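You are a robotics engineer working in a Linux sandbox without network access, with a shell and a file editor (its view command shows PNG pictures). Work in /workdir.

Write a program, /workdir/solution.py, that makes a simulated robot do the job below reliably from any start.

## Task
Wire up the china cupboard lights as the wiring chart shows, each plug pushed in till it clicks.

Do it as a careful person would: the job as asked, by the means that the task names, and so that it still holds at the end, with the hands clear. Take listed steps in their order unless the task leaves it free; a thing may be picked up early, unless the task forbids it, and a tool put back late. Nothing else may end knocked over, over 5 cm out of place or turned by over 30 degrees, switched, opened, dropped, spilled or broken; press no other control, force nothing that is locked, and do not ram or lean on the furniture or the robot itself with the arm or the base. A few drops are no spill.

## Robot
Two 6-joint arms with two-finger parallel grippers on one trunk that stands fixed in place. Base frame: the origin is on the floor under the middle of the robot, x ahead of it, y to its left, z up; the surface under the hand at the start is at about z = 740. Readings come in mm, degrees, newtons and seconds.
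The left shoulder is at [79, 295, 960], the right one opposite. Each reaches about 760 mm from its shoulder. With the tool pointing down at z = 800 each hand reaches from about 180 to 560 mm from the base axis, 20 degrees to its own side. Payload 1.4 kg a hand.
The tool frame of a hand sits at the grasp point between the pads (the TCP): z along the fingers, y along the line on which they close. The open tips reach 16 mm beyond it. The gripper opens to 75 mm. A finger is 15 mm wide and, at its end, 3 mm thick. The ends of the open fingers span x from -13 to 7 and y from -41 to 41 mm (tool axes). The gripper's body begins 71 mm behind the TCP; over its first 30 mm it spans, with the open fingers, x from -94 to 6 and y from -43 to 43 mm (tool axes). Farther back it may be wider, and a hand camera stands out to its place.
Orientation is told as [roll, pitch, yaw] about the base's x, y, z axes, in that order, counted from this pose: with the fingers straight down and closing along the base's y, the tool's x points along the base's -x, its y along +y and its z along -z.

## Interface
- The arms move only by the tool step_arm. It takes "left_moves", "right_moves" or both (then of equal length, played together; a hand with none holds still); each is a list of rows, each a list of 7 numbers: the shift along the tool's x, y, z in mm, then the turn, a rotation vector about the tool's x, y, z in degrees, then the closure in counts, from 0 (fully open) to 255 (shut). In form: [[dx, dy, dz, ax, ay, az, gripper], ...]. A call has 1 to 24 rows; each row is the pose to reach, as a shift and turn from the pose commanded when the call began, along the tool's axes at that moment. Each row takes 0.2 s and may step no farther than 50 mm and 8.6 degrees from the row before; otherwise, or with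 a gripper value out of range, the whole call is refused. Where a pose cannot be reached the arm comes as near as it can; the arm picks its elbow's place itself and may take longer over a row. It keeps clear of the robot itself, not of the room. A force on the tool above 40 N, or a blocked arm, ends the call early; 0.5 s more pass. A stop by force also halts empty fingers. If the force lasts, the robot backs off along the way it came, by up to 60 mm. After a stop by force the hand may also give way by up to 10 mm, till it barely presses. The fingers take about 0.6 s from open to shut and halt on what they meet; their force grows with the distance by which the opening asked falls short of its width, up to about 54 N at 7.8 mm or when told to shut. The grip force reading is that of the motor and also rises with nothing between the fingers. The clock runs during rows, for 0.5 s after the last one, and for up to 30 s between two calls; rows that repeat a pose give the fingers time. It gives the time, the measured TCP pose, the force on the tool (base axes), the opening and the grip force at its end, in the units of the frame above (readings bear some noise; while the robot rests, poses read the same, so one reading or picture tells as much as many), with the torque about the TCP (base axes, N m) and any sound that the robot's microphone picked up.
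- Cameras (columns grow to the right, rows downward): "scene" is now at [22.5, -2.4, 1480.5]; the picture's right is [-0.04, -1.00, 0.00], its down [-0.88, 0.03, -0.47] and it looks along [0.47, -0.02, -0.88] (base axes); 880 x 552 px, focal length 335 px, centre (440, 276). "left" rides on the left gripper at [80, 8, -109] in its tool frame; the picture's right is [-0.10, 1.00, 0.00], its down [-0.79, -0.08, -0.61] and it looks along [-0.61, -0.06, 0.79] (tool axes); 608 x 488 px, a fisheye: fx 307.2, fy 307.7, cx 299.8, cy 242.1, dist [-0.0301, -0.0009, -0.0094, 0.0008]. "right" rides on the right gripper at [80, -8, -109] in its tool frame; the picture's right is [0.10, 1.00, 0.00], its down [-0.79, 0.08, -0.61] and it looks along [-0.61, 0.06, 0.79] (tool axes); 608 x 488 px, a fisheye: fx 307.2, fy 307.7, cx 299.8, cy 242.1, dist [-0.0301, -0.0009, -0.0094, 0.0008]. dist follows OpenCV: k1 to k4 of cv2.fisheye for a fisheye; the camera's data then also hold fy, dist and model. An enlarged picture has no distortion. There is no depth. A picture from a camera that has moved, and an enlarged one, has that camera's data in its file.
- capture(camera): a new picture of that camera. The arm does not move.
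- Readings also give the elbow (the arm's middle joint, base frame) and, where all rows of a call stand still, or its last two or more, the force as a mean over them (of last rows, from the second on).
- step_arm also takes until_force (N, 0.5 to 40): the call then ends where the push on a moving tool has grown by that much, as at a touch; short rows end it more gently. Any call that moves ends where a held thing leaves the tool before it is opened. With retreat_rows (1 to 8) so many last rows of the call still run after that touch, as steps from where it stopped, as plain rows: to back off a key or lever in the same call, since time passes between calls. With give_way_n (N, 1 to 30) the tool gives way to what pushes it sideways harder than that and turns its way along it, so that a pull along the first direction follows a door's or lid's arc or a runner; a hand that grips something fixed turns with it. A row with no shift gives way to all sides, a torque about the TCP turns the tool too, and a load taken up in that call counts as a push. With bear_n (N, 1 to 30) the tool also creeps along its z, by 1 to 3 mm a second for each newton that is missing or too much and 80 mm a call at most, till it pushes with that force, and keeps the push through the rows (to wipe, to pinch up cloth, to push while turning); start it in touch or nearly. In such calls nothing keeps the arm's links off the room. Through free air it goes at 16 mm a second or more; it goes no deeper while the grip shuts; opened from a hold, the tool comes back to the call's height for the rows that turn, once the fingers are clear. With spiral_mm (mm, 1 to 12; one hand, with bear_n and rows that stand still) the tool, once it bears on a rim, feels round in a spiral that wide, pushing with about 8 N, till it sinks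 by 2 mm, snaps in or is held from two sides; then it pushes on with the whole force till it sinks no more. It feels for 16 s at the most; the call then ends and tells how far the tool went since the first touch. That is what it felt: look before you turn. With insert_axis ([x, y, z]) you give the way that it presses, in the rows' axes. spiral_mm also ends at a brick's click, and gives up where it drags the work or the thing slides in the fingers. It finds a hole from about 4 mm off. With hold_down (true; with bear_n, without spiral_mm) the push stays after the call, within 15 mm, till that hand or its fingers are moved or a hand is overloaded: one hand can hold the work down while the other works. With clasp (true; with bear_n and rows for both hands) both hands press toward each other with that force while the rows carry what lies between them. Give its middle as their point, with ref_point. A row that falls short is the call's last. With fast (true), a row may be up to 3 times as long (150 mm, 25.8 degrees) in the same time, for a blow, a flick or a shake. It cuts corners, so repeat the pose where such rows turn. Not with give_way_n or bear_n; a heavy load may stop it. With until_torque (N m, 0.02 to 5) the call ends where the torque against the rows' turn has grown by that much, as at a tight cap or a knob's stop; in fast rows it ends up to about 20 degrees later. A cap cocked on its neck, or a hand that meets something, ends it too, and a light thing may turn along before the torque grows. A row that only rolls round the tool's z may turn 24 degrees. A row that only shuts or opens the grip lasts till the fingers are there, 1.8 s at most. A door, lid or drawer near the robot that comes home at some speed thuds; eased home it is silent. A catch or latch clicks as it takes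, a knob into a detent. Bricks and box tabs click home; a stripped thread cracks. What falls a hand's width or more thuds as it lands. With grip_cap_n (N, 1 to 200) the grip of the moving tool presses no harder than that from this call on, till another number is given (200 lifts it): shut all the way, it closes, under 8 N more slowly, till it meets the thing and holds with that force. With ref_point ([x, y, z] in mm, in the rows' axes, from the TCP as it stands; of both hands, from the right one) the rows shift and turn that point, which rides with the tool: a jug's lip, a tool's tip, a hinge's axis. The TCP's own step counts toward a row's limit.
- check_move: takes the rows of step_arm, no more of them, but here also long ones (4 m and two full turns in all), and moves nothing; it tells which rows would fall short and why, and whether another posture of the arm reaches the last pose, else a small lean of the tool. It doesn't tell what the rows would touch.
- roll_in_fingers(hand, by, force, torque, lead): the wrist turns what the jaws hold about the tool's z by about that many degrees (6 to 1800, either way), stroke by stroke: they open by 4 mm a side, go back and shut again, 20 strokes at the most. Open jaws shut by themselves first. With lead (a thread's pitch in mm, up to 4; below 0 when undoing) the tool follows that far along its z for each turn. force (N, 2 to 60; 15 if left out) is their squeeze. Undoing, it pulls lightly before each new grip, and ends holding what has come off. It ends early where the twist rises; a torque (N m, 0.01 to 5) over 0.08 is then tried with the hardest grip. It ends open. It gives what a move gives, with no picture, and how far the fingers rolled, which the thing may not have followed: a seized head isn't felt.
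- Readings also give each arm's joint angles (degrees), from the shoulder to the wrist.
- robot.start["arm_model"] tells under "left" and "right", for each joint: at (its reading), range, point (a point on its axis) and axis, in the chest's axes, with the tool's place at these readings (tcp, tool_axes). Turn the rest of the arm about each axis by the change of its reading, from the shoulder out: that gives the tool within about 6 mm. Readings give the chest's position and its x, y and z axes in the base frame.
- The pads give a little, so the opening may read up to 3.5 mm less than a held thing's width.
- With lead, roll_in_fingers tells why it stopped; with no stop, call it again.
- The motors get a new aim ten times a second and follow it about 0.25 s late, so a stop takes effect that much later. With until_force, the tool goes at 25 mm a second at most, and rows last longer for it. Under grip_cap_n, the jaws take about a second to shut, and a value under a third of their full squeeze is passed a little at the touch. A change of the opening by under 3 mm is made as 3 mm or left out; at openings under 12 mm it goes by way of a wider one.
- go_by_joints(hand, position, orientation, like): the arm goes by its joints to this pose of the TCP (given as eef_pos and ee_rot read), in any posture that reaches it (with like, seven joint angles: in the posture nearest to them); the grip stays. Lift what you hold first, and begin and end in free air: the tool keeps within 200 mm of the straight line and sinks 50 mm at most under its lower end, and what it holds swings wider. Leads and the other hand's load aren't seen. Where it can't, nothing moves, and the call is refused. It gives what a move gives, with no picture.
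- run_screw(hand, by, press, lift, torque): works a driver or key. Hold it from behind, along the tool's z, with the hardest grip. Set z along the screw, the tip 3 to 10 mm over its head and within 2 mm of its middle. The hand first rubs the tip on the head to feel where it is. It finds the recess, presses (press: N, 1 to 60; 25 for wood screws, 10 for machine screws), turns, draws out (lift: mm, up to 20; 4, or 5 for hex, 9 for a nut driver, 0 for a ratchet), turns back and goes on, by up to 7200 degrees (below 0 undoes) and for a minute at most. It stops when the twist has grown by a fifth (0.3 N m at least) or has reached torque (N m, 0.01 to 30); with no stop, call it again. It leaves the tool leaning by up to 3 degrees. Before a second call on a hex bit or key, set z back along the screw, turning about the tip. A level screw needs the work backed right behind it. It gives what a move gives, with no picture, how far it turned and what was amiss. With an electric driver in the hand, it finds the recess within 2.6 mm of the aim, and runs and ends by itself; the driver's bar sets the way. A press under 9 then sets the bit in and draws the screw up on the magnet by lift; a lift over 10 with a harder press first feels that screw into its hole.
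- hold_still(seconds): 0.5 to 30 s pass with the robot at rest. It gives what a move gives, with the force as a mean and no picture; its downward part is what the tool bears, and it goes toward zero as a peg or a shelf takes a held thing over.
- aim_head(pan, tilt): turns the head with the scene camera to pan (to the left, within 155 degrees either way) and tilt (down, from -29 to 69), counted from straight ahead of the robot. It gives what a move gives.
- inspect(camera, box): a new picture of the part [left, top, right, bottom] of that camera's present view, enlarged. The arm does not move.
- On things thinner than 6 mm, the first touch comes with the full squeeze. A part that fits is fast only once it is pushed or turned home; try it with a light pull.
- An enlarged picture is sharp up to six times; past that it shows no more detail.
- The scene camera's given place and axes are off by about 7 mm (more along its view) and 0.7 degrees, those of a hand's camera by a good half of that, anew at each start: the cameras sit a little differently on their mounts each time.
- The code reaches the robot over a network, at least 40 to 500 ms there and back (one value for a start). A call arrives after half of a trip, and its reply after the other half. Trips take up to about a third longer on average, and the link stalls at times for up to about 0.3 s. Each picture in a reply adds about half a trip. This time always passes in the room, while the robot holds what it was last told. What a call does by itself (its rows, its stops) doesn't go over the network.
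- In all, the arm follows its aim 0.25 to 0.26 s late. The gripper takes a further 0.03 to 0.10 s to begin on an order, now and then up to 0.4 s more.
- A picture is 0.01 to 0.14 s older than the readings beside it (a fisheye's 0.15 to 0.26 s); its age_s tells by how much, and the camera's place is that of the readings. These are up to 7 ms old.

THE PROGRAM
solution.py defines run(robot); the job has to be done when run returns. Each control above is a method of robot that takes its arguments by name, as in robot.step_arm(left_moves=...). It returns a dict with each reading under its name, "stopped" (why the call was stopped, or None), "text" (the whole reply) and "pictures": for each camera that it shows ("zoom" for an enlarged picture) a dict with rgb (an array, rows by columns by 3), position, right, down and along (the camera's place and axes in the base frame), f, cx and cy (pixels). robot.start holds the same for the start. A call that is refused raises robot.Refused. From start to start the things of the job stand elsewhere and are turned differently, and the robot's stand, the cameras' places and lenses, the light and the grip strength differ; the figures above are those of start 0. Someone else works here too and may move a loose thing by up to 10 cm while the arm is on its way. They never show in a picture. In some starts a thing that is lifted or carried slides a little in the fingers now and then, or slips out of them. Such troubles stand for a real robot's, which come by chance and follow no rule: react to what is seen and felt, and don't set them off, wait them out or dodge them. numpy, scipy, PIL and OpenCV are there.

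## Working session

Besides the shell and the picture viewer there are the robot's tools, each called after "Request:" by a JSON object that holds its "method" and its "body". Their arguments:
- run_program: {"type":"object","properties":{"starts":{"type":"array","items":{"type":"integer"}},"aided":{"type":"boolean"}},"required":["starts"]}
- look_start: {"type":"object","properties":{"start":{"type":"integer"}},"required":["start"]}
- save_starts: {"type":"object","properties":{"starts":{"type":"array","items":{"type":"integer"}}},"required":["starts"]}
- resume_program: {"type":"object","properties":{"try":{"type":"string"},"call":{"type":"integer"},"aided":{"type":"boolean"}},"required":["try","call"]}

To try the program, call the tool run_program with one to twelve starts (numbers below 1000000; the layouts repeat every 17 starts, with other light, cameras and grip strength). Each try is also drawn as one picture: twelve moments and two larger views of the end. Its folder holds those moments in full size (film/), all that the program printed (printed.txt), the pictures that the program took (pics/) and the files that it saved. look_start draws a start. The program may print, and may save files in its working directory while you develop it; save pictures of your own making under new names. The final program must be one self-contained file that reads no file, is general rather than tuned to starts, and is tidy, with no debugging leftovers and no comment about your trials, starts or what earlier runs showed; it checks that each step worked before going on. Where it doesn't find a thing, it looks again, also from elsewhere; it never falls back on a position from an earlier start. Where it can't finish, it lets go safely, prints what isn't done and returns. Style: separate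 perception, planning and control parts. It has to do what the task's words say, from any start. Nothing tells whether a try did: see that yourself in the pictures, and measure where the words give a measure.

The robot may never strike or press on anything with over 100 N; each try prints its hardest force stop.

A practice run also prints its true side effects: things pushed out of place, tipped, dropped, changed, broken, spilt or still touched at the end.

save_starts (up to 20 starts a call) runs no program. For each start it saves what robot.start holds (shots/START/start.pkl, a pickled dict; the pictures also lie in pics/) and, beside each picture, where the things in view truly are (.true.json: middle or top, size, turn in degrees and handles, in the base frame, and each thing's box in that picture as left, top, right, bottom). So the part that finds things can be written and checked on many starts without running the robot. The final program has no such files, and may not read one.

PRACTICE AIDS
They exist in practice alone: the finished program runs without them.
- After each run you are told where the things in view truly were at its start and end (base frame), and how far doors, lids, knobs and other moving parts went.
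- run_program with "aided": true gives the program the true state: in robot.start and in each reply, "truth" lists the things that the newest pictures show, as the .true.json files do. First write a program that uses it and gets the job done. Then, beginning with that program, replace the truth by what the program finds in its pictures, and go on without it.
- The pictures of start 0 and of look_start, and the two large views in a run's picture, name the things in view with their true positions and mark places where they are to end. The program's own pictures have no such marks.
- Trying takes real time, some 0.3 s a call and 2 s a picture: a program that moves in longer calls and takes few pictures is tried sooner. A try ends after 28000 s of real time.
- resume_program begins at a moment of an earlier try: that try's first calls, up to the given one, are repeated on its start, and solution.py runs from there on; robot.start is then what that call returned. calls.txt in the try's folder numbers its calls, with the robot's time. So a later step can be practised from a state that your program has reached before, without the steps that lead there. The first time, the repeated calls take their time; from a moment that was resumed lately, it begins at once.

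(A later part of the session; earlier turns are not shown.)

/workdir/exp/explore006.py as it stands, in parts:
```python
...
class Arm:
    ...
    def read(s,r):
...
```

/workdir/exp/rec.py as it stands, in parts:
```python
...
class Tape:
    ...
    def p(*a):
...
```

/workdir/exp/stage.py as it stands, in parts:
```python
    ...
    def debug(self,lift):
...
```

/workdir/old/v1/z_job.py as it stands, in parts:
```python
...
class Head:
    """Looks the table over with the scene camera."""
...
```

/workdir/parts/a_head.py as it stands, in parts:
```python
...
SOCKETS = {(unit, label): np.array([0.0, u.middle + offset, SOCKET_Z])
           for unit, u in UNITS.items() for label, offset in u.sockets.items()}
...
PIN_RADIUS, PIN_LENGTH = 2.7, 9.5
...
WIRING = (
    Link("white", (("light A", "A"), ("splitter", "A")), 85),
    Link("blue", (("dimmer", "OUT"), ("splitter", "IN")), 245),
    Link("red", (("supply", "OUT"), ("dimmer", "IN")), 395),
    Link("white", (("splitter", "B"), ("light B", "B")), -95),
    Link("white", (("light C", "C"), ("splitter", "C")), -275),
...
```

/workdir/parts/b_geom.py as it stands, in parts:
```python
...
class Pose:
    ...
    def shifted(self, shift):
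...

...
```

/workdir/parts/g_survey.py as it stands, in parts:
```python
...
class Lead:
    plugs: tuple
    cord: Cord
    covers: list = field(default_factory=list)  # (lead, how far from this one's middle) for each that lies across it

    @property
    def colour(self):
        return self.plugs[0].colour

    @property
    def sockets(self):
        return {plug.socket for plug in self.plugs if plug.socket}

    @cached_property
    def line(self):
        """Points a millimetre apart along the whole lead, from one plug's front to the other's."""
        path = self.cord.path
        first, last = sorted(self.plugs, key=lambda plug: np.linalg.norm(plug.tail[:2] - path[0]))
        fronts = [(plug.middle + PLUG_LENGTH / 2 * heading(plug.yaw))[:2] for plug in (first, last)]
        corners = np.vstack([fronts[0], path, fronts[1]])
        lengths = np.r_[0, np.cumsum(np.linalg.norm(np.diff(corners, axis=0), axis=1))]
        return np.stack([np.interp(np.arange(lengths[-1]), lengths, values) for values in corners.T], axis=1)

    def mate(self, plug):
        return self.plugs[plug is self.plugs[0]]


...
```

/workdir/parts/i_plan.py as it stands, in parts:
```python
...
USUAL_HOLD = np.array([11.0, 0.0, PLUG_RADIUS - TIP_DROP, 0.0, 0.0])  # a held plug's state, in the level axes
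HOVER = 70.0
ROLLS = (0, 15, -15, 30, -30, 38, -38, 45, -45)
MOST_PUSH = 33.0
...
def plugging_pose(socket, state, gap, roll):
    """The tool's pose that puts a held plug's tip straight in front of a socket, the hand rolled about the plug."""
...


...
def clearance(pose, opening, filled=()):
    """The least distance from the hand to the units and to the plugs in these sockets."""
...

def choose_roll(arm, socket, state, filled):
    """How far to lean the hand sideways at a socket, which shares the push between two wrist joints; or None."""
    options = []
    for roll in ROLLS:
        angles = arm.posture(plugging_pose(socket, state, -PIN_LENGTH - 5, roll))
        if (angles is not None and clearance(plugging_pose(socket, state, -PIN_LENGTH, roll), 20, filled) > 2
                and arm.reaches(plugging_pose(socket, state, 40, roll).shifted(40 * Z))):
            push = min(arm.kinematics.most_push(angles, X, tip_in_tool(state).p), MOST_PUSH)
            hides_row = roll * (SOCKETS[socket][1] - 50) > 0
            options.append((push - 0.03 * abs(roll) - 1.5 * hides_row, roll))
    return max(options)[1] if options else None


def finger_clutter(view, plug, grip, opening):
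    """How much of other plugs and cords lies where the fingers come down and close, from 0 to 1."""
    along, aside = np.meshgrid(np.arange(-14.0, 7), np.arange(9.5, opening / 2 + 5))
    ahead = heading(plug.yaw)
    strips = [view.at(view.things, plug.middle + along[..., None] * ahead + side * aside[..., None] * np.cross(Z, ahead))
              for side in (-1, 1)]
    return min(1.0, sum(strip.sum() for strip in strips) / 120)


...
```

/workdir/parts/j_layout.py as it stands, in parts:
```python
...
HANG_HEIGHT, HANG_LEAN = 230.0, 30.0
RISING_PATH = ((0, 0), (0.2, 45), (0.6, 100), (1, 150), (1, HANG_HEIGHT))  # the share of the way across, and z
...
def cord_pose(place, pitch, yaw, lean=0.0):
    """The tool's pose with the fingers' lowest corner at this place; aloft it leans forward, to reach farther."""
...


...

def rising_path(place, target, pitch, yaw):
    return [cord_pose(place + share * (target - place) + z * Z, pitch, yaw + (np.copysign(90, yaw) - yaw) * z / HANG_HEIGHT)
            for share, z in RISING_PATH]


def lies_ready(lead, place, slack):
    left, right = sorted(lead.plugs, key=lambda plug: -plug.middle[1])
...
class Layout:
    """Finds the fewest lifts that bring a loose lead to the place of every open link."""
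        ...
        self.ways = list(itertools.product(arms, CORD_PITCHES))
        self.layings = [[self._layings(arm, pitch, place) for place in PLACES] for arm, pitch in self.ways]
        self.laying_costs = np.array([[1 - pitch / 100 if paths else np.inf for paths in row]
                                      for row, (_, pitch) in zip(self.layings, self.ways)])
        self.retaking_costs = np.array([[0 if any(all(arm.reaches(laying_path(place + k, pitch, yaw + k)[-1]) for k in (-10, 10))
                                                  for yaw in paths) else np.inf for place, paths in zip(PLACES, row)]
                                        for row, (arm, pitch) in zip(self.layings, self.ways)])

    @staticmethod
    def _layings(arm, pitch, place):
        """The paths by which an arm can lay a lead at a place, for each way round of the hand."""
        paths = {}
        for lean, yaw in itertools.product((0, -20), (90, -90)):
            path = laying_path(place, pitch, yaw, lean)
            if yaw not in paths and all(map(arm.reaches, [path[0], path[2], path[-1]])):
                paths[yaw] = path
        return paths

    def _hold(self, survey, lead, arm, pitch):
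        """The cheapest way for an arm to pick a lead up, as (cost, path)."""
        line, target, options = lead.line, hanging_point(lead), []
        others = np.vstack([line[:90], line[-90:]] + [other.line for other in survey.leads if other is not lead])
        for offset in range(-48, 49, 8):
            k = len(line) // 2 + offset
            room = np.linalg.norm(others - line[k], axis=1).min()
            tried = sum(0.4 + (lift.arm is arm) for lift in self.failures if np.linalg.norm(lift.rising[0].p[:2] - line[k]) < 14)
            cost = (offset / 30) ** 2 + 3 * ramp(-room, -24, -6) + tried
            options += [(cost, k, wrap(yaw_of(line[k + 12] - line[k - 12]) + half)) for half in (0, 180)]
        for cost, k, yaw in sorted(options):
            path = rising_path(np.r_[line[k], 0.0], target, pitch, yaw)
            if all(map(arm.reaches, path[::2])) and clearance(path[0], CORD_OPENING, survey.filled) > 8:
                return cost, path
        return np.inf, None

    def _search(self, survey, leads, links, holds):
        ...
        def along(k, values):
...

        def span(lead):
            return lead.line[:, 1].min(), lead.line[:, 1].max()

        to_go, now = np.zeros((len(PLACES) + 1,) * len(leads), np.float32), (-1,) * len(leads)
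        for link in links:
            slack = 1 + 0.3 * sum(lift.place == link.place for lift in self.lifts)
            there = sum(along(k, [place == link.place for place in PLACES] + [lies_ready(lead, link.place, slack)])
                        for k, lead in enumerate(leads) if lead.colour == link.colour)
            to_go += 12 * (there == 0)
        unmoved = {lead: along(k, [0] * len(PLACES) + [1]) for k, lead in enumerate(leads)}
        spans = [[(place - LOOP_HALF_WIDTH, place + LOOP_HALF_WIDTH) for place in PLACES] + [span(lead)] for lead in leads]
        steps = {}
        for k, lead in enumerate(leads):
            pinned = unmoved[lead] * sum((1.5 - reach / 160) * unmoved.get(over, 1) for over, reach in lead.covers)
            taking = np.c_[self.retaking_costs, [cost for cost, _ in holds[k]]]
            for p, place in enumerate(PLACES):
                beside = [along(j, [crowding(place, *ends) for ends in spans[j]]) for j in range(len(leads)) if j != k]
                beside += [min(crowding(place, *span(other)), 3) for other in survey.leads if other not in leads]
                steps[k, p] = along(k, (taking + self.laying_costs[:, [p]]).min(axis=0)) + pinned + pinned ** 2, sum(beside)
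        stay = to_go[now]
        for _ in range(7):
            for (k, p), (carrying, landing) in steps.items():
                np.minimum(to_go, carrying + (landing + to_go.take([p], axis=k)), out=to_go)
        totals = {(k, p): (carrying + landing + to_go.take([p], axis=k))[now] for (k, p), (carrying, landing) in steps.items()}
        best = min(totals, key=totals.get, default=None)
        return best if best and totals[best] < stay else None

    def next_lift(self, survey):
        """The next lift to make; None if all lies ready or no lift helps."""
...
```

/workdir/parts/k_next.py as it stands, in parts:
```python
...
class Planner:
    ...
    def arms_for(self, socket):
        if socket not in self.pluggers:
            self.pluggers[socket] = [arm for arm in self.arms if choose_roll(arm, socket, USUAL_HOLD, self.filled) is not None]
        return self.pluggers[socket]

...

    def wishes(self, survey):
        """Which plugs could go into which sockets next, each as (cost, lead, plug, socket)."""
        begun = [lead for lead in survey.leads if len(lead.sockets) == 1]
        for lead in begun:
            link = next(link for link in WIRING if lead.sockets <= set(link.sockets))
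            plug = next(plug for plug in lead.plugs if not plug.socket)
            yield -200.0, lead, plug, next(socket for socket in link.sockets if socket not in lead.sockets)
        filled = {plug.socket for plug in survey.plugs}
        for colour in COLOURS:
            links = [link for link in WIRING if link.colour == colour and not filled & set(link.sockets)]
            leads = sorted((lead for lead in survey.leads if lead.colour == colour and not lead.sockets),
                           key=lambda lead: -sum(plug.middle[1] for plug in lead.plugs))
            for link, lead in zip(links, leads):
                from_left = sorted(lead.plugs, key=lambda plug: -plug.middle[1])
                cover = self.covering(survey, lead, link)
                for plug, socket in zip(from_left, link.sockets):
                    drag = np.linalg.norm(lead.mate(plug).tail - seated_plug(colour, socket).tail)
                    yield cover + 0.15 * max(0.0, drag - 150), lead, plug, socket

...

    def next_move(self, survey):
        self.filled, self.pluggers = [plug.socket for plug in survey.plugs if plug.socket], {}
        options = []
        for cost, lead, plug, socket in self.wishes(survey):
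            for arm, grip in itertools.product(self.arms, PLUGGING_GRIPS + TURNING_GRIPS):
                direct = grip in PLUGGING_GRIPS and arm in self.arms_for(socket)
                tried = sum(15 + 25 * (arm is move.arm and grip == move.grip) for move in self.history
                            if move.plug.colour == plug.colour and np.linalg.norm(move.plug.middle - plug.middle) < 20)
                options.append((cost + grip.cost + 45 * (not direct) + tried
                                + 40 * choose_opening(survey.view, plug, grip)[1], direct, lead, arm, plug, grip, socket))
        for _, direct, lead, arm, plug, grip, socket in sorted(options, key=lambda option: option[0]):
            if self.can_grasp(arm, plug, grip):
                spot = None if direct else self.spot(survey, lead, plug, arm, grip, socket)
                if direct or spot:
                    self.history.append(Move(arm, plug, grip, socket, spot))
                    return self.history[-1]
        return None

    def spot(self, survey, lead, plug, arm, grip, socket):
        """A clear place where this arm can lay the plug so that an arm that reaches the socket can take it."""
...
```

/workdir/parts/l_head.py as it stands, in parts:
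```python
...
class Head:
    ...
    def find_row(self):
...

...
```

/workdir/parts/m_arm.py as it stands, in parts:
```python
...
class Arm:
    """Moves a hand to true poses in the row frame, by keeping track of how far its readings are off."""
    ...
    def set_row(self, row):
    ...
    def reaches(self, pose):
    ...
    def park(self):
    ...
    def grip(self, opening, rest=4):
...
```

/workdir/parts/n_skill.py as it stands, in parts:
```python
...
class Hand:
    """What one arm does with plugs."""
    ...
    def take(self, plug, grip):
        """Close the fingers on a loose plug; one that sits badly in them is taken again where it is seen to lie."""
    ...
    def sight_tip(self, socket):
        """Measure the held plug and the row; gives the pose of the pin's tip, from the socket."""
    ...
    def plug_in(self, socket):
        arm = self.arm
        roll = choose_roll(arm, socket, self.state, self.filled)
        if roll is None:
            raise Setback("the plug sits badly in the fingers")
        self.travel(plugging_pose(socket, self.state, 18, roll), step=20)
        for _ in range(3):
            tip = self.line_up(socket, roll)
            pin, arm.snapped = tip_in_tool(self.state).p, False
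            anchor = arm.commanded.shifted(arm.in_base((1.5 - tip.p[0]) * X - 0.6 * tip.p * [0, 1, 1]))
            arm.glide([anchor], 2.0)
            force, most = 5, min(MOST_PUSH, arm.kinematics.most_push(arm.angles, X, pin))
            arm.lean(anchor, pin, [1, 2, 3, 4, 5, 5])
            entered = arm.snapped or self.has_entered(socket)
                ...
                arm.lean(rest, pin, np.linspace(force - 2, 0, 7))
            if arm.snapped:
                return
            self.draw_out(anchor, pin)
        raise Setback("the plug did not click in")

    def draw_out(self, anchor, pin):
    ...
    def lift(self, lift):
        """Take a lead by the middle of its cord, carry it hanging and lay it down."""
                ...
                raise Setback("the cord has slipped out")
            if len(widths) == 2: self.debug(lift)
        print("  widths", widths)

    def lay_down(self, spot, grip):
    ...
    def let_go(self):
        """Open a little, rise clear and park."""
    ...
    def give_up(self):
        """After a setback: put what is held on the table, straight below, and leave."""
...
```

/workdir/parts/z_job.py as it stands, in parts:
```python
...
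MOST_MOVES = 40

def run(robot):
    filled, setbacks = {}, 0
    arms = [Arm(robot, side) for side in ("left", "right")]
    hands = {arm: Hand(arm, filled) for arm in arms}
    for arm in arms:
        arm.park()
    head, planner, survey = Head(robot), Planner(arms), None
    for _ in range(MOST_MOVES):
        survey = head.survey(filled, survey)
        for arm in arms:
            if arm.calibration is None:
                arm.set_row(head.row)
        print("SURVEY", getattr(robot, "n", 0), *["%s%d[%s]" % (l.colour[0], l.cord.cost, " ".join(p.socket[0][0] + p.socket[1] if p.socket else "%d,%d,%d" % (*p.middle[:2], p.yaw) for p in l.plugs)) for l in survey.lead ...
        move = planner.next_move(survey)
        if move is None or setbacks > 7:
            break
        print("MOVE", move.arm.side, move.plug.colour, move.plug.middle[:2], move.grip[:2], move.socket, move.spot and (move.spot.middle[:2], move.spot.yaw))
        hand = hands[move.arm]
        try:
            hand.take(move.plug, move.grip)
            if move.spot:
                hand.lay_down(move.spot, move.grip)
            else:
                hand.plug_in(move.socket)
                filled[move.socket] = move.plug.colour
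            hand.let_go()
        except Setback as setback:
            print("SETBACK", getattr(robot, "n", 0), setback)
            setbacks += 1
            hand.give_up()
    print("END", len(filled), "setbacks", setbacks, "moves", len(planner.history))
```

View /workdir/tmp/a.png

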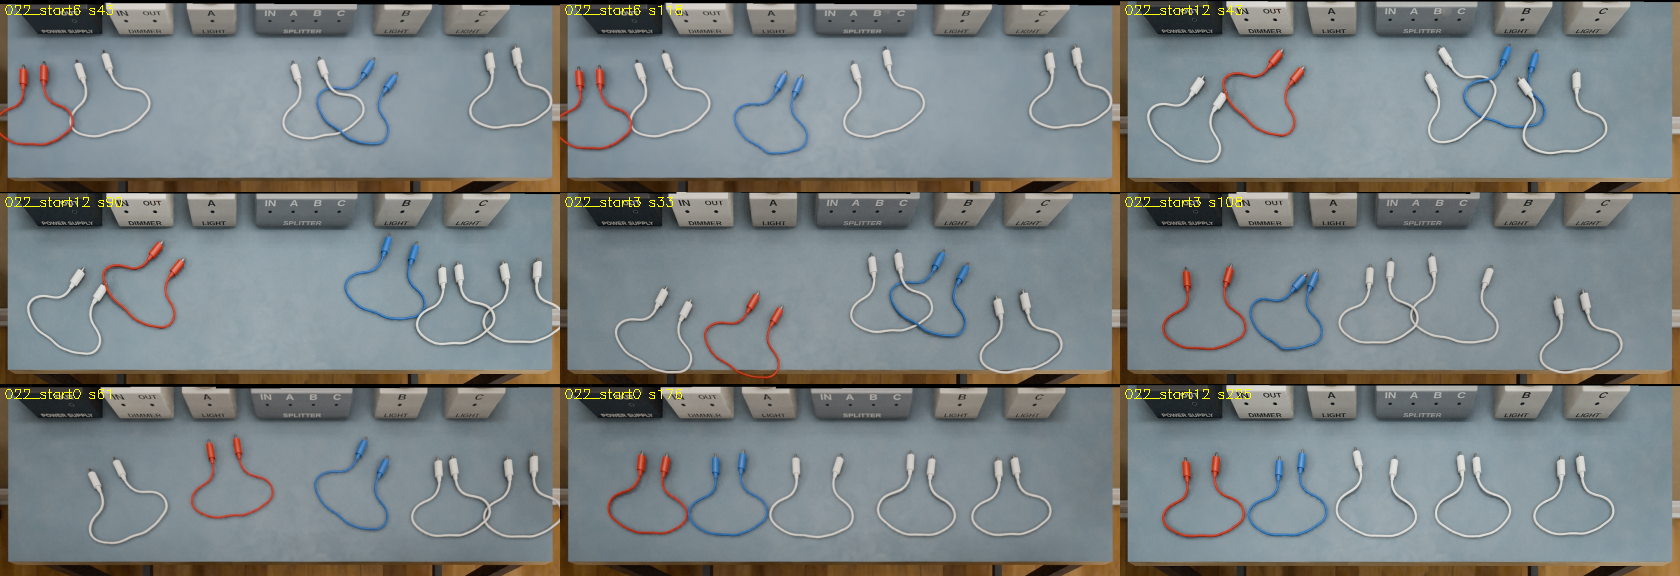

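```bash
cd /workdir && python - <<'E'
s=open('parts/j_layout.py').read()
s=s.replace('''def rising_path(place, target, pitch, yaw):
    return [cord_pose(place + share * (target - place) + z * Z, pitch, yaw + (np.copysign(90, yaw) - yaw) * z / HANG_HEIGHT)
            for share, z in RISING_PATH]
''','''def rising_path(place, target, pitch, yaw):
    """It starts leaning back a little, so that a finger beyond the table's edge does not catch on it."""
    swing = np.copysign(90, yaw) - yaw
    return [cord_pose(place + share * (target - place) + z * Z, pitch, yaw + swing * z / HANG_HEIGHT, -4.0)
            for share, z in RISING_PATH]
''')
s=s.replace('''        def span(lead):
            return lead.line[:, 1].min(), lead.line[:, 1].max()

''','''        def pinning(lead, over, reach):
            depth = min(lead.span[1] - over.span[0], over.span[1] - lead.span[0])
            return (1.5 - reach / 160) * min(depth / 45, 1) ** 2 * unmoved.get(over, 1)

''')
s=s.replace("span(lead)]","lead.span]").replace("*span(other)","*other.span")
s=s.replace("sum((1.5 - reach / 160) * unmoved.get(over, 1) for over, reach in lead.covers)","sum(pinning(lead, *cover) for cover in lead.covers)")
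s=s.replace('''                steps[k, p] = along(k, (taking + self.laying_costs[:, [p]]).min(axis=0)) + pinned + pinned ** 2, sum(beside)
''','''                carrying = (taking + self.laying_costs[:, [p]]).min(axis=0)
                carrying[-1] += sum(1.5 for lift in self.lifts if lift.place == place and lift.lead.colour == lead.colour
                                    and abs(np.mean(lift.lead.span) - np.mean(lead.span)) < 40)
                steps[k, p] = along(k, carrying) + pinned + pinned ** 2, sum(beside)
''')
open('parts/j_layout.py','w').write(s)

s=open('parts/g_survey.py').read()
s=s.replace('''    def mate(self, plug):''','''    @property
    def span(self):
        return self.line[:, 1].min(), self.line[:, 1].max()

    def mate(self, plug):''')
open('parts/g_survey.py','w').write(s)

s=open('parts/i_plan.py').read()
i=s.index('def choose_roll'); j=s.index('def finger_clutter')
s=s[:i]+'''def can_plug(arm, socket, state, roll, filled):
    return (clearance(plugging_pose(socket, state, -PIN_LENGTH, roll), 20, filled) > 2
            and arm.reaches(plugging_pose(socket, state, -PIN_LENGTH - 5, roll))
            and arm.reaches(plugging_pose(socket, state, 40, roll).shifted(40 * Z)))


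def choose_roll(arm, socket, state, filled):
    """The least that the hand has to lean sideways to put a plug in a socket; None if it cannot."""
    return next((roll for roll in ROLLS if can_plug(arm, socket, state, roll, filled)), None)


'''+s[j:]
s=s.replace("ROLLS = (0, 15, -15, 30, -30, 38, -38, 45, -45)","ROLLS = (0, 10, -10, 20, -20, 30, -30, 38, -38, 45, -45)")
open('parts/i_plan.py','w').write(s)

s=open('parts/k_next.py').read()
i=s.index('    def wishes('); j=s.index('    def next_move(')
s=s[:i]+'''    @staticmethod
    def wishes(survey):
        """Which plugs could go into which sockets next, each as (cost, lead, plug, socket)."""
        loose = [lead for lead in survey.leads if not lead.sockets]
        for turn_number, link in enumerate(WIRING):
            empty = [socket for socket in link.sockets if socket not in survey.filled]
            if len(empty) == 1:
                for lead in survey.leads:
                    if lead.sockets == set(link.sockets) - set(empty):
                        yield -200.0, lead, next(plug for plug in lead.plugs if not plug.socket), empty[0]
            leads = [lead for lead in loose if lead.colour == link.colour]
            if len(empty) == 2 and leads:
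                lead = min(leads, key=lambda lead: abs(np.mean(lead.span) - link.place))
                loose.remove(lead)
                plugs = sorted(lead.plugs, key=lambda plug: plug.middle[1])
                for plug, socket in zip(plugs, sorted(empty, key=lambda socket: SOCKETS[socket][1])):
                    yield 120.0 * turn_number + 60 * empty.index(socket), lead, plug, socket

'''+s[j:]
s=s.replace("self.filled, self.pluggers = [plug.socket for plug in survey.plugs if plug.socket], {}","self.filled, self.pluggers = survey.filled, {}")
s=s.replace('''                options.append((cost + grip.cost + 45 * (not direct) + tried
''','''                options.append((cost + grip.cost + 45 * (not direct) + tried + self.arms_for(socket).get(arm, 0) / 3
''')
s=s.replace('''            self.pluggers[socket] = [arm for arm in self.arms if choose_roll(arm, socket, USUAL_HOLD, self.filled) is not None]
''','''            rolls = {arm: choose_roll(arm, socket, USUAL_HOLD, self.filled) for arm in self.arms}
            self.pluggers[socket] = {arm: abs(roll) for arm, roll in rolls.items() if roll is not None}
''')
open('parts/k_next.py','w').write(s)

s=open('parts/n_skill.py').read()
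s=s.replace("            if len(widths) == 2: self.debug(lift)\n","")
s=s.replace('''            if arm.snapped:
                return
''','''            if arm.snapped:
                try: self.sight_tip(socket)
                except Setback as e: print("  after:", e)
                return
''')
open('parts/n_skill.py','w').write(s)

s=open('parts/z_job.py').read()
i=s.index('def run(robot):')
s=s[:i]+'''def run(robot):
    filled, setbacks = {}, 0
    arms = [Arm(robot, side) for side in ("left", "right")]
    hands = {arm: Hand(arm, filled) for arm in arms}
    for arm in arms:
        arm.park()
    head, survey = Head(robot), None
    row = head.find_row()
    for arm in arms:
        arm.set_row(row)
    planner, layout = Planner(arms), Layout(arms)
    for _ in range(MOST_MOVES):
        survey = head.survey(filled, survey)
        print("SURVEY", *["%s%d[%s]%s" % (l.colour[0], l.cord.cost, " ".join(p.socket[0][0] + p.socket[1] if p.socket else "%d,%d,%d" % (*p.middle[:2], p.yaw) for p in l.plugs), "c" * len(l.covers)) for l in sorted(survey.leads, key=lambda l: -l.span[0]) if len(l.sockets) < 2 or l.cord.cost > 40])
        begun = any(len(lead.sockets) == 1 for lead in survey.leads)
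        move = (None if begun else layout.next_lift(survey)) or planner.next_move(survey)
        if move is None or setbacks > 5:
            break
        hand = hands[move.arm]
        try:
            if isinstance(move, Lift):
                print("LIFT %s %s%d>%d pitch %d" % (move.arm.side, move.lead.colour, np.mean(move.lead.span), move.place, np.degrees(np.arcsin(move.rising[0].R[2, 0]))))
                hand.lift(move)
            else:
                print("MOVE", move.arm.side, move.plug.colour, move.plug.middle[:2], move.grip[:2], move.socket, move.spot and (move.spot.middle[:2], move.spot.yaw))
                hand.take(move.plug, move.grip)
                if move.spot:
                    hand.lay_down(move.spot, move.grip)
                else:
                    hand.plug_in(move.socket)
                    filled[move.socket] = move.plug.colour
            hand.let_go()
        except Setback as setback:
            print("SETBACK", setback)
            setbacks += 1
            if isinstance(move, Lift):
                layout.failures.append(move)
            hand.give_up()
    print("END", len(filled), "setbacks", setbacks, "lifts", len(layout.lifts), "moves", len(planner.history))
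'''
open('parts/z_job.py','w').write(s)
E
./build.sh rec; python tmp/lay.py | cut -c1-170 | tail -14
```

```text
1755 solution.py
0 [492.   7.] R:w-308>-415(1) R:w-14>-275(0c) L:r129>490(0) L:w323>85(1) L:b-95>245(-2) R:w-415>-95(0) L:r490>395(0) t1/5
1 [537.  -1.] R:w-320>-275(0) L:r171>490(1c) L:b-111>245(-17) R:w69>-95(0) L:w377>85(1) L:r490>395(0) t1/5
2 [ 543. -149.] L:r154>490(0c) R:b-192>245(-14) R:w-380>-275(0) R:w23>-95(0) L:w356>85(0) L:r490>395(0) t1/5
3 [ 538. -133.] R:w-286>-275(0) L:w373>85(-2) L:r211>395(-2) R:b-127>245(-13c) R:w-51>-95(0) t1/4
5 [ 524. -128.] L:w383>85(0) L:r203>395(0) R:b-115>245(-13) R:w-54>-95(0) t1/3
6 [488. -72.] L:r251>490(-1c) R:w-377>-275(0) R:b-101>165(1c) R:w-33>-95(0) L:b165>245(0) L:w355>85(1) L:r490>395(0) t1/6
7 [521. -76.] L:r140>490(1) L:w363>85(0) L:b-90>245(-15) R:w-270>-275(-2) R:w-68>-95(0) L:r490>395(0) t1/5
8 [466. -90.] L:r177>395(0) L:w281>85(1) R:b-158>245(-13c) R:w-35>-95(1) t1/4
9 [522. -87.] L:r182>490(0) L:b-19>245(-17) R:w21>-95(-1) L:w384>85(0) L:r490>395(0) t1/4
10 [555. -86.] L:r199>320(0) R:w-281>-415(2) R:w77>-275(0) R:b-93>165(-16) L:w458>-5(-12) L:r320>395(0) L:b165>245(0) R:w-4>-95(0) R:w-415>85(0) t1/7
11 [ 538. -135.] R:w-318>-275(0) R:b-30>-415(2cc) R:w96>-95(0) L:w387>85(-1) L:r220>395(-1) R:b-415>245(-15) t1/4
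12 [543. -87.] R:w-65>-415(2c) L:w425>-5(-12) L:r288>395(2) R:w-241>-275(2c) R:b-154>165(-13) R:w-4>-95(0) L:b165>245(0) R:w-415>85(0) t1/7
4 [528. -88.] R:w-282>-415(-1) L:w374>-5(-14) L:r213>395(-1) R:w112>-275(1) R:b-144>165(2) R:w-4>-95(0) L:b165>245(0) R:w-415>85(0) t1/6
15 [ 485. -187.] L:r189>245(-1) L:w418>85(-15) R:w-365>-275(0) L:r245>395(0) R:b-143>245(2) R:w-35>-95(0) t1/5
```

Request:
{"method": "run_program", "body": {"starts": [8,3,15,9]}}

```text
start 8: the program ran to its end; ended at 275 s after 143 calls; force stops 0; side effects: none; picture: runs/023_start8/film.png
truly, at the start (base frame, mm): red lead middle [239.0, 87.0, 742.0]; red plug middle [319.0, 119.0, 746.0], turned -85.0 degrees; red plug middle [324.0, 70.0, 746.0], turned -85.0 degrees; blue lead middle [314.0, -246.0, 745.0]; blue plug middle [401.0, -232.0, 746.0], turned -97.0 degrees; blue plug middle [393.0, -283.0, 747.0], turned -101.0 degrees; white lead middle [342.0, 187.0, 742.0]; white plug middle [405.0, 246.0, 746.0], turned -64.0 degrees; white plug middle [427.0, 201.0, 746.0], turned -64.0 degrees; white lead middle [336.0, -122.0, 743.0]; white plug middle [424.0, -112.0, 746.0], turned -102.0 degrees; white plug middle [412.0, -169.0, 746.0], turned -105.0 degrees; white lead middle [322.0, -356.0, 742.0]; white plug middle [407.0, -341.0, 746.0], turned -97.0 degrees; white plug middle [401.0, -391.0, 746.0], turned -97.0 degrees
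truly, at the end (base frame, mm): red lead middle [239.0, 87.0, 742.0]; red plug middle [319.0, 119.0, 746.0], turned -85.0 degrees; red plug middle [324.0, 70.0, 746.0], turned -85.0 degrees; blue lead middle [316.0, -564.0, 631.0]; blue plug middle [345.0, -480.0, 749.0], turned -170.0 degrees; white lead middle [271.0, 421.0, 742.0]; white plug middle [366.0, 421.0, 747.0], turned -103.0 degrees; white plug middle [335.0, 373.0, 747.0], turned -108.0 degrees; white lead middle [311.0, -179.0, 742.0]; white plug middle [393.0, -151.0, 747.0], turned -83.0 degrees; white plug middle [394.0, -189.0, 747.0], turned -84.0 degrees; white lead middle [322.0, -356.0, 742.0]; white plug middle [407.0, -341.0, 747.0], turned -97.0 degrees; white plug middle [401.0, -391.0, 746.0], turned -97.0 degrees
END 0 setbacks 6 lifts 10 moves 0

start 3: the program ran to its end; ended at 1319 s after 922 calls; force stops 0; side effects: none; picture: runs/023_start3/film.png
truly, at the start (base frame, mm): red lead middle [309.0, 79.0, 742.0]; red plug middle [393.0, 59.0, 746.0], turned -120.0 degrees; red plug middle [368.0, 16.0, 746.0], turned -120.0 degrees; blue lead middle [384.0, -262.0, 744.0]; blue plug middle [469.0, -279.0, 746.0], turned -119.0 degrees; blue plug middle [445.0, -323.0, 746.0], turned -119.0 degrees; white lead middle [317.0, 240.0, 742.0]; white plug middle [402.0, 225.0, 746.0], turned -117.0 degrees; white plug middle [379.0, 181.0, 746.0], turned -117.0 degrees; white lead middle [381.0, -194.0, 743.0]; white plug middle [460.0, -159.0, 746.0], turned -83.0 degrees; white plug middle [466.0, -207.0, 747.0], turned -82.0 degrees; white lead middle [308.0, -430.0, 742.0]; white plug middle [384.0, -388.0, 746.0], turned -78.0 degrees; white plug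 middle [394.0, -437.0, 746.0], turned -78.0 degrees
truly, at the end (base frame, mm): red lead middle [373.0, 243.0, 742.0]; red plug middle [451.0, 260.0, 746.0], turned -92.0 degrees; red plug middle [457.0, 228.0, 747.0], turned -86.0 degrees; blue lead middle [437.0, 22.0, 761.0]; blue plug middle [521.0, 120.0, 780.0], turned -90.0 degrees; blue plug middle [521.0, -80.0, 780.0], turned -90.0 degrees; white lead middle [436.0, -50.0, 759.0]; white plug middle [520.0, 20.0, 780.0], turned -89.0 degrees; white plug middle [521.0, -120.0, 780.0], turned -90.0 degrees; white lead middle [361.0, -232.0, 742.0]; white plug middle [440.0, -198.0, 747.0], turned -80.0 degrees; white plug middle [448.0, -243.0, 747.0], turned -84.0 degrees; white lead middle [367.0, -410.0, 742.0]; white plug middle [449.0, -379.0, 747.0], turned -84.0 degrees; white plug middle [454.0, -434.0, 747.0], turned -93.0 degrees
END 4 setbacks 6 lifts 7 moves 11

start 15: the program ran to its end; ended at 760 s after 532 calls; force stops 0; side effects: none; picture: runs/023_start15/film.png
truly, at the start (base frame, mm): red lead middle [297.0, 4.0, 742.0]; red plug middle [383.0, -1.0, 746.0], turned -110.0 degrees; red plug middle [366.0, -48.0, 746.0], turned -110.0 degrees; blue lead middle [338.0, -329.0, 744.0]; blue plug middle [441.0, -345.0, 746.0], turned -110.0 degrees; blue plug middle [388.0, -378.0, 746.0], turned -110.0 degrees; white lead middle [331.0, 232.0, 742.0]; white plug middle [416.0, 248.0, 746.0], turned -96.0 degrees; white plug middle [410.0, 198.0, 746.0], turned -96.0 degrees; white lead middle [336.0, -230.0, 742.0]; white plug middle [406.0, -179.0, 746.0], turned -71.0 degrees; white plug middle [422.0, -226.0, 746.0], turned -71.0 degrees; white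 lead middle [349.0, -559.0, 742.0]; white plug middle [431.0, -530.0, 746.0], turned -87.0 degrees; white plug middle [433.0, -580.0, 746.0], turned -87.0 degrees
truly, at the end (base frame, mm): red lead middle [386.0, 166.0, 765.0]; red plug middle [470.0, 210.0, 780.0], turned -90.0 degrees; red plug middle [470.0, 120.0, 781.0], turned -91.0 degrees; blue lead middle [389.0, -29.0, 760.0]; blue plug middle [471.0, 70.0, 780.0], turned -89.0 degrees; blue plug middle [470.0, -130.0, 781.0], turned -90.0 degrees; white lead middle [386.0, -100.0, 756.0]; white plug middle [471.0, -30.0, 780.0], turned -89.0 degrees; white plug middle [471.0, -170.0, 780.0], turned -91.0 degrees; white lead middle [387.0, -284.0, 759.0]; white plug middle [471.0, -210.0, 780.0], turned -89.0 degrees; white plug middle [471.0, -360.0, 781.0], turned -90.0 degrees; white lead middle [394.0, -370.0, 763.0]; white plug middle [471.0, -250.0, 781.0], turned -90.0 degrees; white plug middle [471.0, -490.0, 780.0], turned -91.0 degrees
END 10 setbacks 0 lifts 6 moves 10

start 9: the program ran to its end; ended at 918 s after 598 calls; force stops 0; side effects: none; picture: runs/023_start9/film.png
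truly, at the start (base frame, mm): red lead middle [352.0, 93.0, 742.0]; red plug middle [433.0, 122.0, 746.0], turned -87.0 degrees; red plug middle [436.0, 72.0, 746.0], turned -87.0 degrees; blue lead middle [415.0, -103.0, 747.0]; blue plug middle [501.0, -121.0, 746.0], turned -119.0 degrees; blue plug middle [472.0, -172.0, 746.0], turned -121.0 degrees; white lead middle [320.0, 293.0, 742.0]; white plug middle [393.0, 340.0, 746.0], turned -74.0 degrees; white plug middle [407.0, 292.0, 746.0], turned -74.0 degrees; white lead middle [401.0, -73.0, 742.0]; white plug middle [463.0, -21.0, 746.0], turned -68.0 degrees; white plug middle [491.0, -59.0, 746.0], turned -66.0 degrees; white lead middle [341.0, -362.0, 742.0]; white plug middle [424.0, -338.0, 746.0], turned -91.0 degrees; white plug middle [423.0, -388.0, 746.0], turned -91.0 degrees
truly, at the end (base frame, mm): red lead middle [436.0, 265.0, 763.0]; red plug middle [521.0, 310.0, 780.0], turned -90.0 degrees; red plug middle [521.0, 220.0, 780.0], turned -90.0 degrees; blue lead middle [437.0, 71.0, 759.0]; blue plug middle [521.0, 170.0, 780.0], turned -89.0 degrees; blue plug middle [521.0, -30.0, 780.0], turned -90.0 degrees; white lead middle [439.0, -2.0, 758.0]; white plug middle [521.0, 70.0, 779.0], turned -89.0 degrees; white plug middle [521.0, -70.0, 779.0], turned -90.0 degrees; white lead middle [437.0, -185.0, 756.0]; white plug middle [521.0, -110.0, 780.0], turned -89.0 degrees; white plug middle [521.0, -260.0, 780.0], turned -90.0 degrees; white lead middle [444.0, -269.0, 760.0]; white plug middle [521.0, -150.0, 780.0], turned -90.0 degrees; white plug middle [521.0, -390.0, 780.0], turned -91.0 degrees
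END 10 setbacks 1 lifts 5 moves 11
```

```bash
cd /workdir; cp parts/* old/v2/; cut -c1-200 runs/023_start8/log.txt | grep -v -E "felt|mount" | head -40; echo; grep -E "MOVE|SETBACK|PUSH|STOP" runs/023_start3/log.txt | cut -c1-170
```

```text
10 SURVEY w7[-78,336,26 -56,290,26] r6[-164,209,6 -159,159,6] w9[-71,-79,-16 -58,-22,-12]c b7[-90,-193,-12 -82,-142,-6]c w10[-76,-251,-8 -82,-301,-6]cc
10 LIFT left red175>395 pitch 0
18   LAG [-21.  -21.8  -4.7   2.3   3.2 -24.9] [-1.2  2.6  0. ]
21   cord [2. 2. 0.] [-0.2 -3.3 -2.5  2.2]
22   LAG [  0.3   2.1 -60.1  -0.1   0.6  -4. ] [ 0.5 -0.2  0.5]
22 SETBACK something is in the way of the fingers
28 SURVEY w7[-78,336,26 -56,290,26] r6[-164,209,6 -159,159,6] w8[-71,-79,-16 -58,-22,-12]c b7[-90,-193,-12 -82,-142,-6]c w9[-82,-301,-6 -76,-251,-8]cc
28 LIFT left red175>490 pitch 0
31   cord [2. 1. 0.] [-0.1 -1.5 -1.2  2.3]
32   LAG [ -1.3   0.6 -55.9  -0.    0.2  -0.1] [ 0.2 -0.2  0.3]
32 SETBACK something is in the way of the fingers
38 SURVEY w7[-78,336,26 -56,290,26] r6[-164,209,6 -159,159,6] w8[-71,-79,-16 -58,-22,-12]c b7[-90,-192,-10 -82,-142,-6]c w10[-76,-251,-8 -82,-301,-6]cc
38 LIFT right blue-157>-415 pitch 0
48   cord [0. 0. 0.] False
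59   widths [2.0, 2.0, 2.0, 2.0]
66 SURVEY w7[-78,336,26 -56,290,26] r6[-164,209,6 -159,159,6] w7[-69,-80,-18 -58,-22,-12] w7[-76,-251,-8 -82,-301,-6]
66 LIFT right white-31>-95 pitch 1
69   cord [ 0. -1.  0.] [-2.9  0.2 -4.5  2.1]
79   widths [2.0, 2.0, 2.0, 2.0]
86 SURVEY w7[-78,336,26 -56,290,26] r6[-164,209,6 -159,159,6] w7[-89,-98,6 -89,-61,8] w7[-76,-251,-8 -82,-301,-6]
86 LIFT left red175>85 pitch 0
89   cord [1. 2. 0.] [-0.4 -0.7 -0.4  2.2]
90   LAG [ -0.9   0.8 -53.8  -0.3  -0.1  -0.1] [-0.2  0.1  0.7]
90 SETBACK something is in the way of the fingers
96 SURVEY w7[-78,336,26 -56,290,26] r6[-164,209,6 -159,159,6] w7[-89,-98,6 -89,-61,8] w7[-76,-251,-8 -82,-301,-6]
96 LIFT right red175>-415 pitch 0
99   cord [2. 0. 0.] [ 0.5  0.7 -4.5  4.9]
100   LAG [  1.8  -1.2 -43.4   0.    0.2   0.2] [-0.1 -2.4  1. ]
100 SETBACK something is in the way of the fingers
106 SURVEY w7[-78,336,26 -56,290,26] r6[-164,209,6 -159,159,6] w7[-89,-98,6 -89,-61,8] w7[-76,-251,-8 -82,-301,-6]
106 LIFT left white274>490 pitch 1
109   cord [1. 2. 0.] [ 0.4 -2.7  0.5  1.7]
118   widths [2.0, 2.0, 2.0, 2.0]
125 SURVEY w24[-116,511,-14 -147,462,-18] r6[-164,209,6 -159,159,6] w7[-89,-98,6 -89,-61,8] w7[-76,-251,-8 -82,-301,-6]
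125 LIFT right red175>245 pitch -15
128   cord [ 1. -1.  0.] [ 0.  -0.4 -2.   4.1]
129   LAG [ -2.1   0.3 -20.1   0.8   0.1   0. ] [ 0.8  0.  -0.2]
129 SETBACK something is in the way of the fingers
135 SURVEY w24[-116,511,-14 -147,462,-18] r6[-164,209,6 -159,159,6] w7[-89,-98,6 -89,-61,8] w6[-76,-251,-8 -82,-301,-6]
135 LIFT left red175>320 pitch 0

150 MOVE left white [-109.9  121.9] (-36.0, 0) ('light A', 'A') None
171   PUSH ('light A', 'A') left roll 0 most 24 force 5 False
192   PUSH ('light A', 'A') left roll 0 most 24 force 5 False
216   PUSH ('light A', 'A') left roll 0 most 24 force 5 False
219 SETBACK the plug did not click in
251 MOVE left white [-97.2  91. ] (-36.0, 0) ('light A', 'A') None
275   PUSH ('light A', 'A') left roll 0 most 24 force 5 False
301   PUSH ('light A', 'A') left roll 0 most 24 force 17 True 9:4/8.4 11:4/9.4 13:10/9.4 15:11/10.6 17:11/13.4
311 MOVE right white [-77.6  60.3] (-36.0, 0) ('splitter', 'A') None
339   PUSH ('splitter', 'A') right roll 0 most 25 force 15 True 9:8/3.5 11:8/3.9 13:10/5.3 15:9/7.8
349 MOVE left blue [-92.9 272.7] (-36.0, 0) ('dimmer', 'OUT') None
382   PUSH ('dimmer', 'OUT') left roll 0 most 21 force 5 False
400   PUSH ('dimmer', 'OUT') left roll 0 most 21 force 5 False
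418   PUSH ('dimmer', 'OUT') left roll 0 most 21 force 5 False
421 SETBACK the plug did not click in
431 MOVE right blue [-81.2 262.9] (-36.0, 0) ('dimmer', 'OUT') None
464   PUSH ('dimmer', 'OUT') right roll 10 most 33 force 5 False
491   PUSH ('dimmer', 'OUT') right roll 10 most 33 force 13 True 9:8/4.6 11:9/5.9 13:11/9.7
501 MOVE right blue [-78.3 239.4] (-36.0, 0) ('splitter', 'IN') None
530   PUSH ('splitter', 'IN') right roll 0 most 27 force 17 True 9:10/3.4 11:10/3.8 13:11/4.5 15:10/6.8 17:12/8.6
540 MOVE left red [-98.9 422.1] (-36.0, 0) ('supply', 'OUT') None
564   PUSH ('supply', 'OUT') left roll 0 most 20 force 5 False
579   PUSH ('supply', 'OUT') left roll 0 most 20 force 5 False
600   PUSH ('supply', 'OUT') left roll 0 most 20 force 5 False
603 SETBACK the plug did not click in
613 MOVE left red [-82.2 403. ] (-36.0, 0) ('supply', 'OUT') None
639   STOP stopped in row 4 (left hand): the arm was blocked; the commanded pose is now the measured one
639   PUSH ('supply', 'OUT') left roll 0 most 21 force 23 False 9:8/2.0 11:8/2.5 13:12/3.4 15:13/4.0 17:15/4.6 19:16/4.7 21:18/5.2 23:-1/-1.9
663   STOP stopped in row 4 (left hand): the arm was blocked; the commanded pose is now the measured one
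663   PUSH ('supply', 'OUT') left roll 0 most 20 force 23 False 9:10/1.7 11:10/1.6 13:12/2.9 15:14/3.2 17:13/3.4 19:18/3.8 21:19/4.5 23:-0/-2.6
695   STOP stopped in row 4 (left hand): the arm was blocked; the commanded pose is now the measured one
695   PUSH ('supply', 'OUT') left roll 0 most 20 force 23 False 9:6/1.2 11:9/2.0 13:10/2.5 15:12/3.1 17:18/3.4 19:15/3.7 21:17/4.2 23:0/-2.2
700 SETBACK the plug did not click in
710 MOVE left red [-82.8 400.3] (-36.0, 12) ('supply', 'OUT') None
736   STOP stopped in row 4 (left hand): the arm was blocked; the commanded pose is now the measured one
736   PUSH ('supply', 'OUT') left roll 0 most 21 force 23 False 9:11/1.0 11:8/1.5 13:10/2.1 15:13/2.2 17:14/3.0 19:16/3.2 21:17/3.7 23:1/-3.4
765   STOP stopped in row 4 (left hand): the arm was blocked; the commanded pose is now the measured one
765   PUSH ('supply', 'OUT') left roll 0 most 21 force 23 False 9:6/0.9 11:8/0.9 13:14/1.9 15:11/2.0 17:14/2.7 19:19/3.4 21:19/3.3 23:-0/-3.0
799   STOP stopped in row 4 (left hand): the arm was blocked; the commanded pose is now the measured one
799   PUSH ('supply', 'OUT') left roll 0 most 21 force 23 False 9:7/0.2 11:11/1.6 13:13/1.8 15:12/2.0 17:14/2.3 19:16/2.8 21:19/3.1 23:-0/-3.4
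805 SETBACK the plug did not click in
815 MOVE left red [-84.4 400.7] (-36.0, -12) ('supply', 'OUT') None
841   STOP stopped in row 4 (left hand): the arm was blocked; the commanded pose is now the measured one
841   PUSH ('supply', 'OUT') left roll 0 most 20 force 23 False 9:6/2.7 11:6/3.1 13:9/3.4 15:12/4.1 17:14/4.6 19:14/4.7 21:16/5.0 23:-0/-1.2
878   STOP stopped in row 4 (left hand): the arm was blocked; the commanded pose is now the measured one
878   PUSH ('supply', 'OUT') left roll 0 most 21 force 23 False 9:6/1.2 11:6/1.6 13:10/1.9 15:12/3.1 17:14/3.6 19:18/4.2 21:22/4.3 23:-0/-2.1
906   PUSH ('supply', 'OUT') left roll 0 most 21 force 23 False 9:7/1.6 11:9/1.6 13:11/2.7 15:11/2.9 17:14/3.6 19:16/3.6 21:21/3.8 23:19/4.5
912 SETBACK the plug did not click in
```

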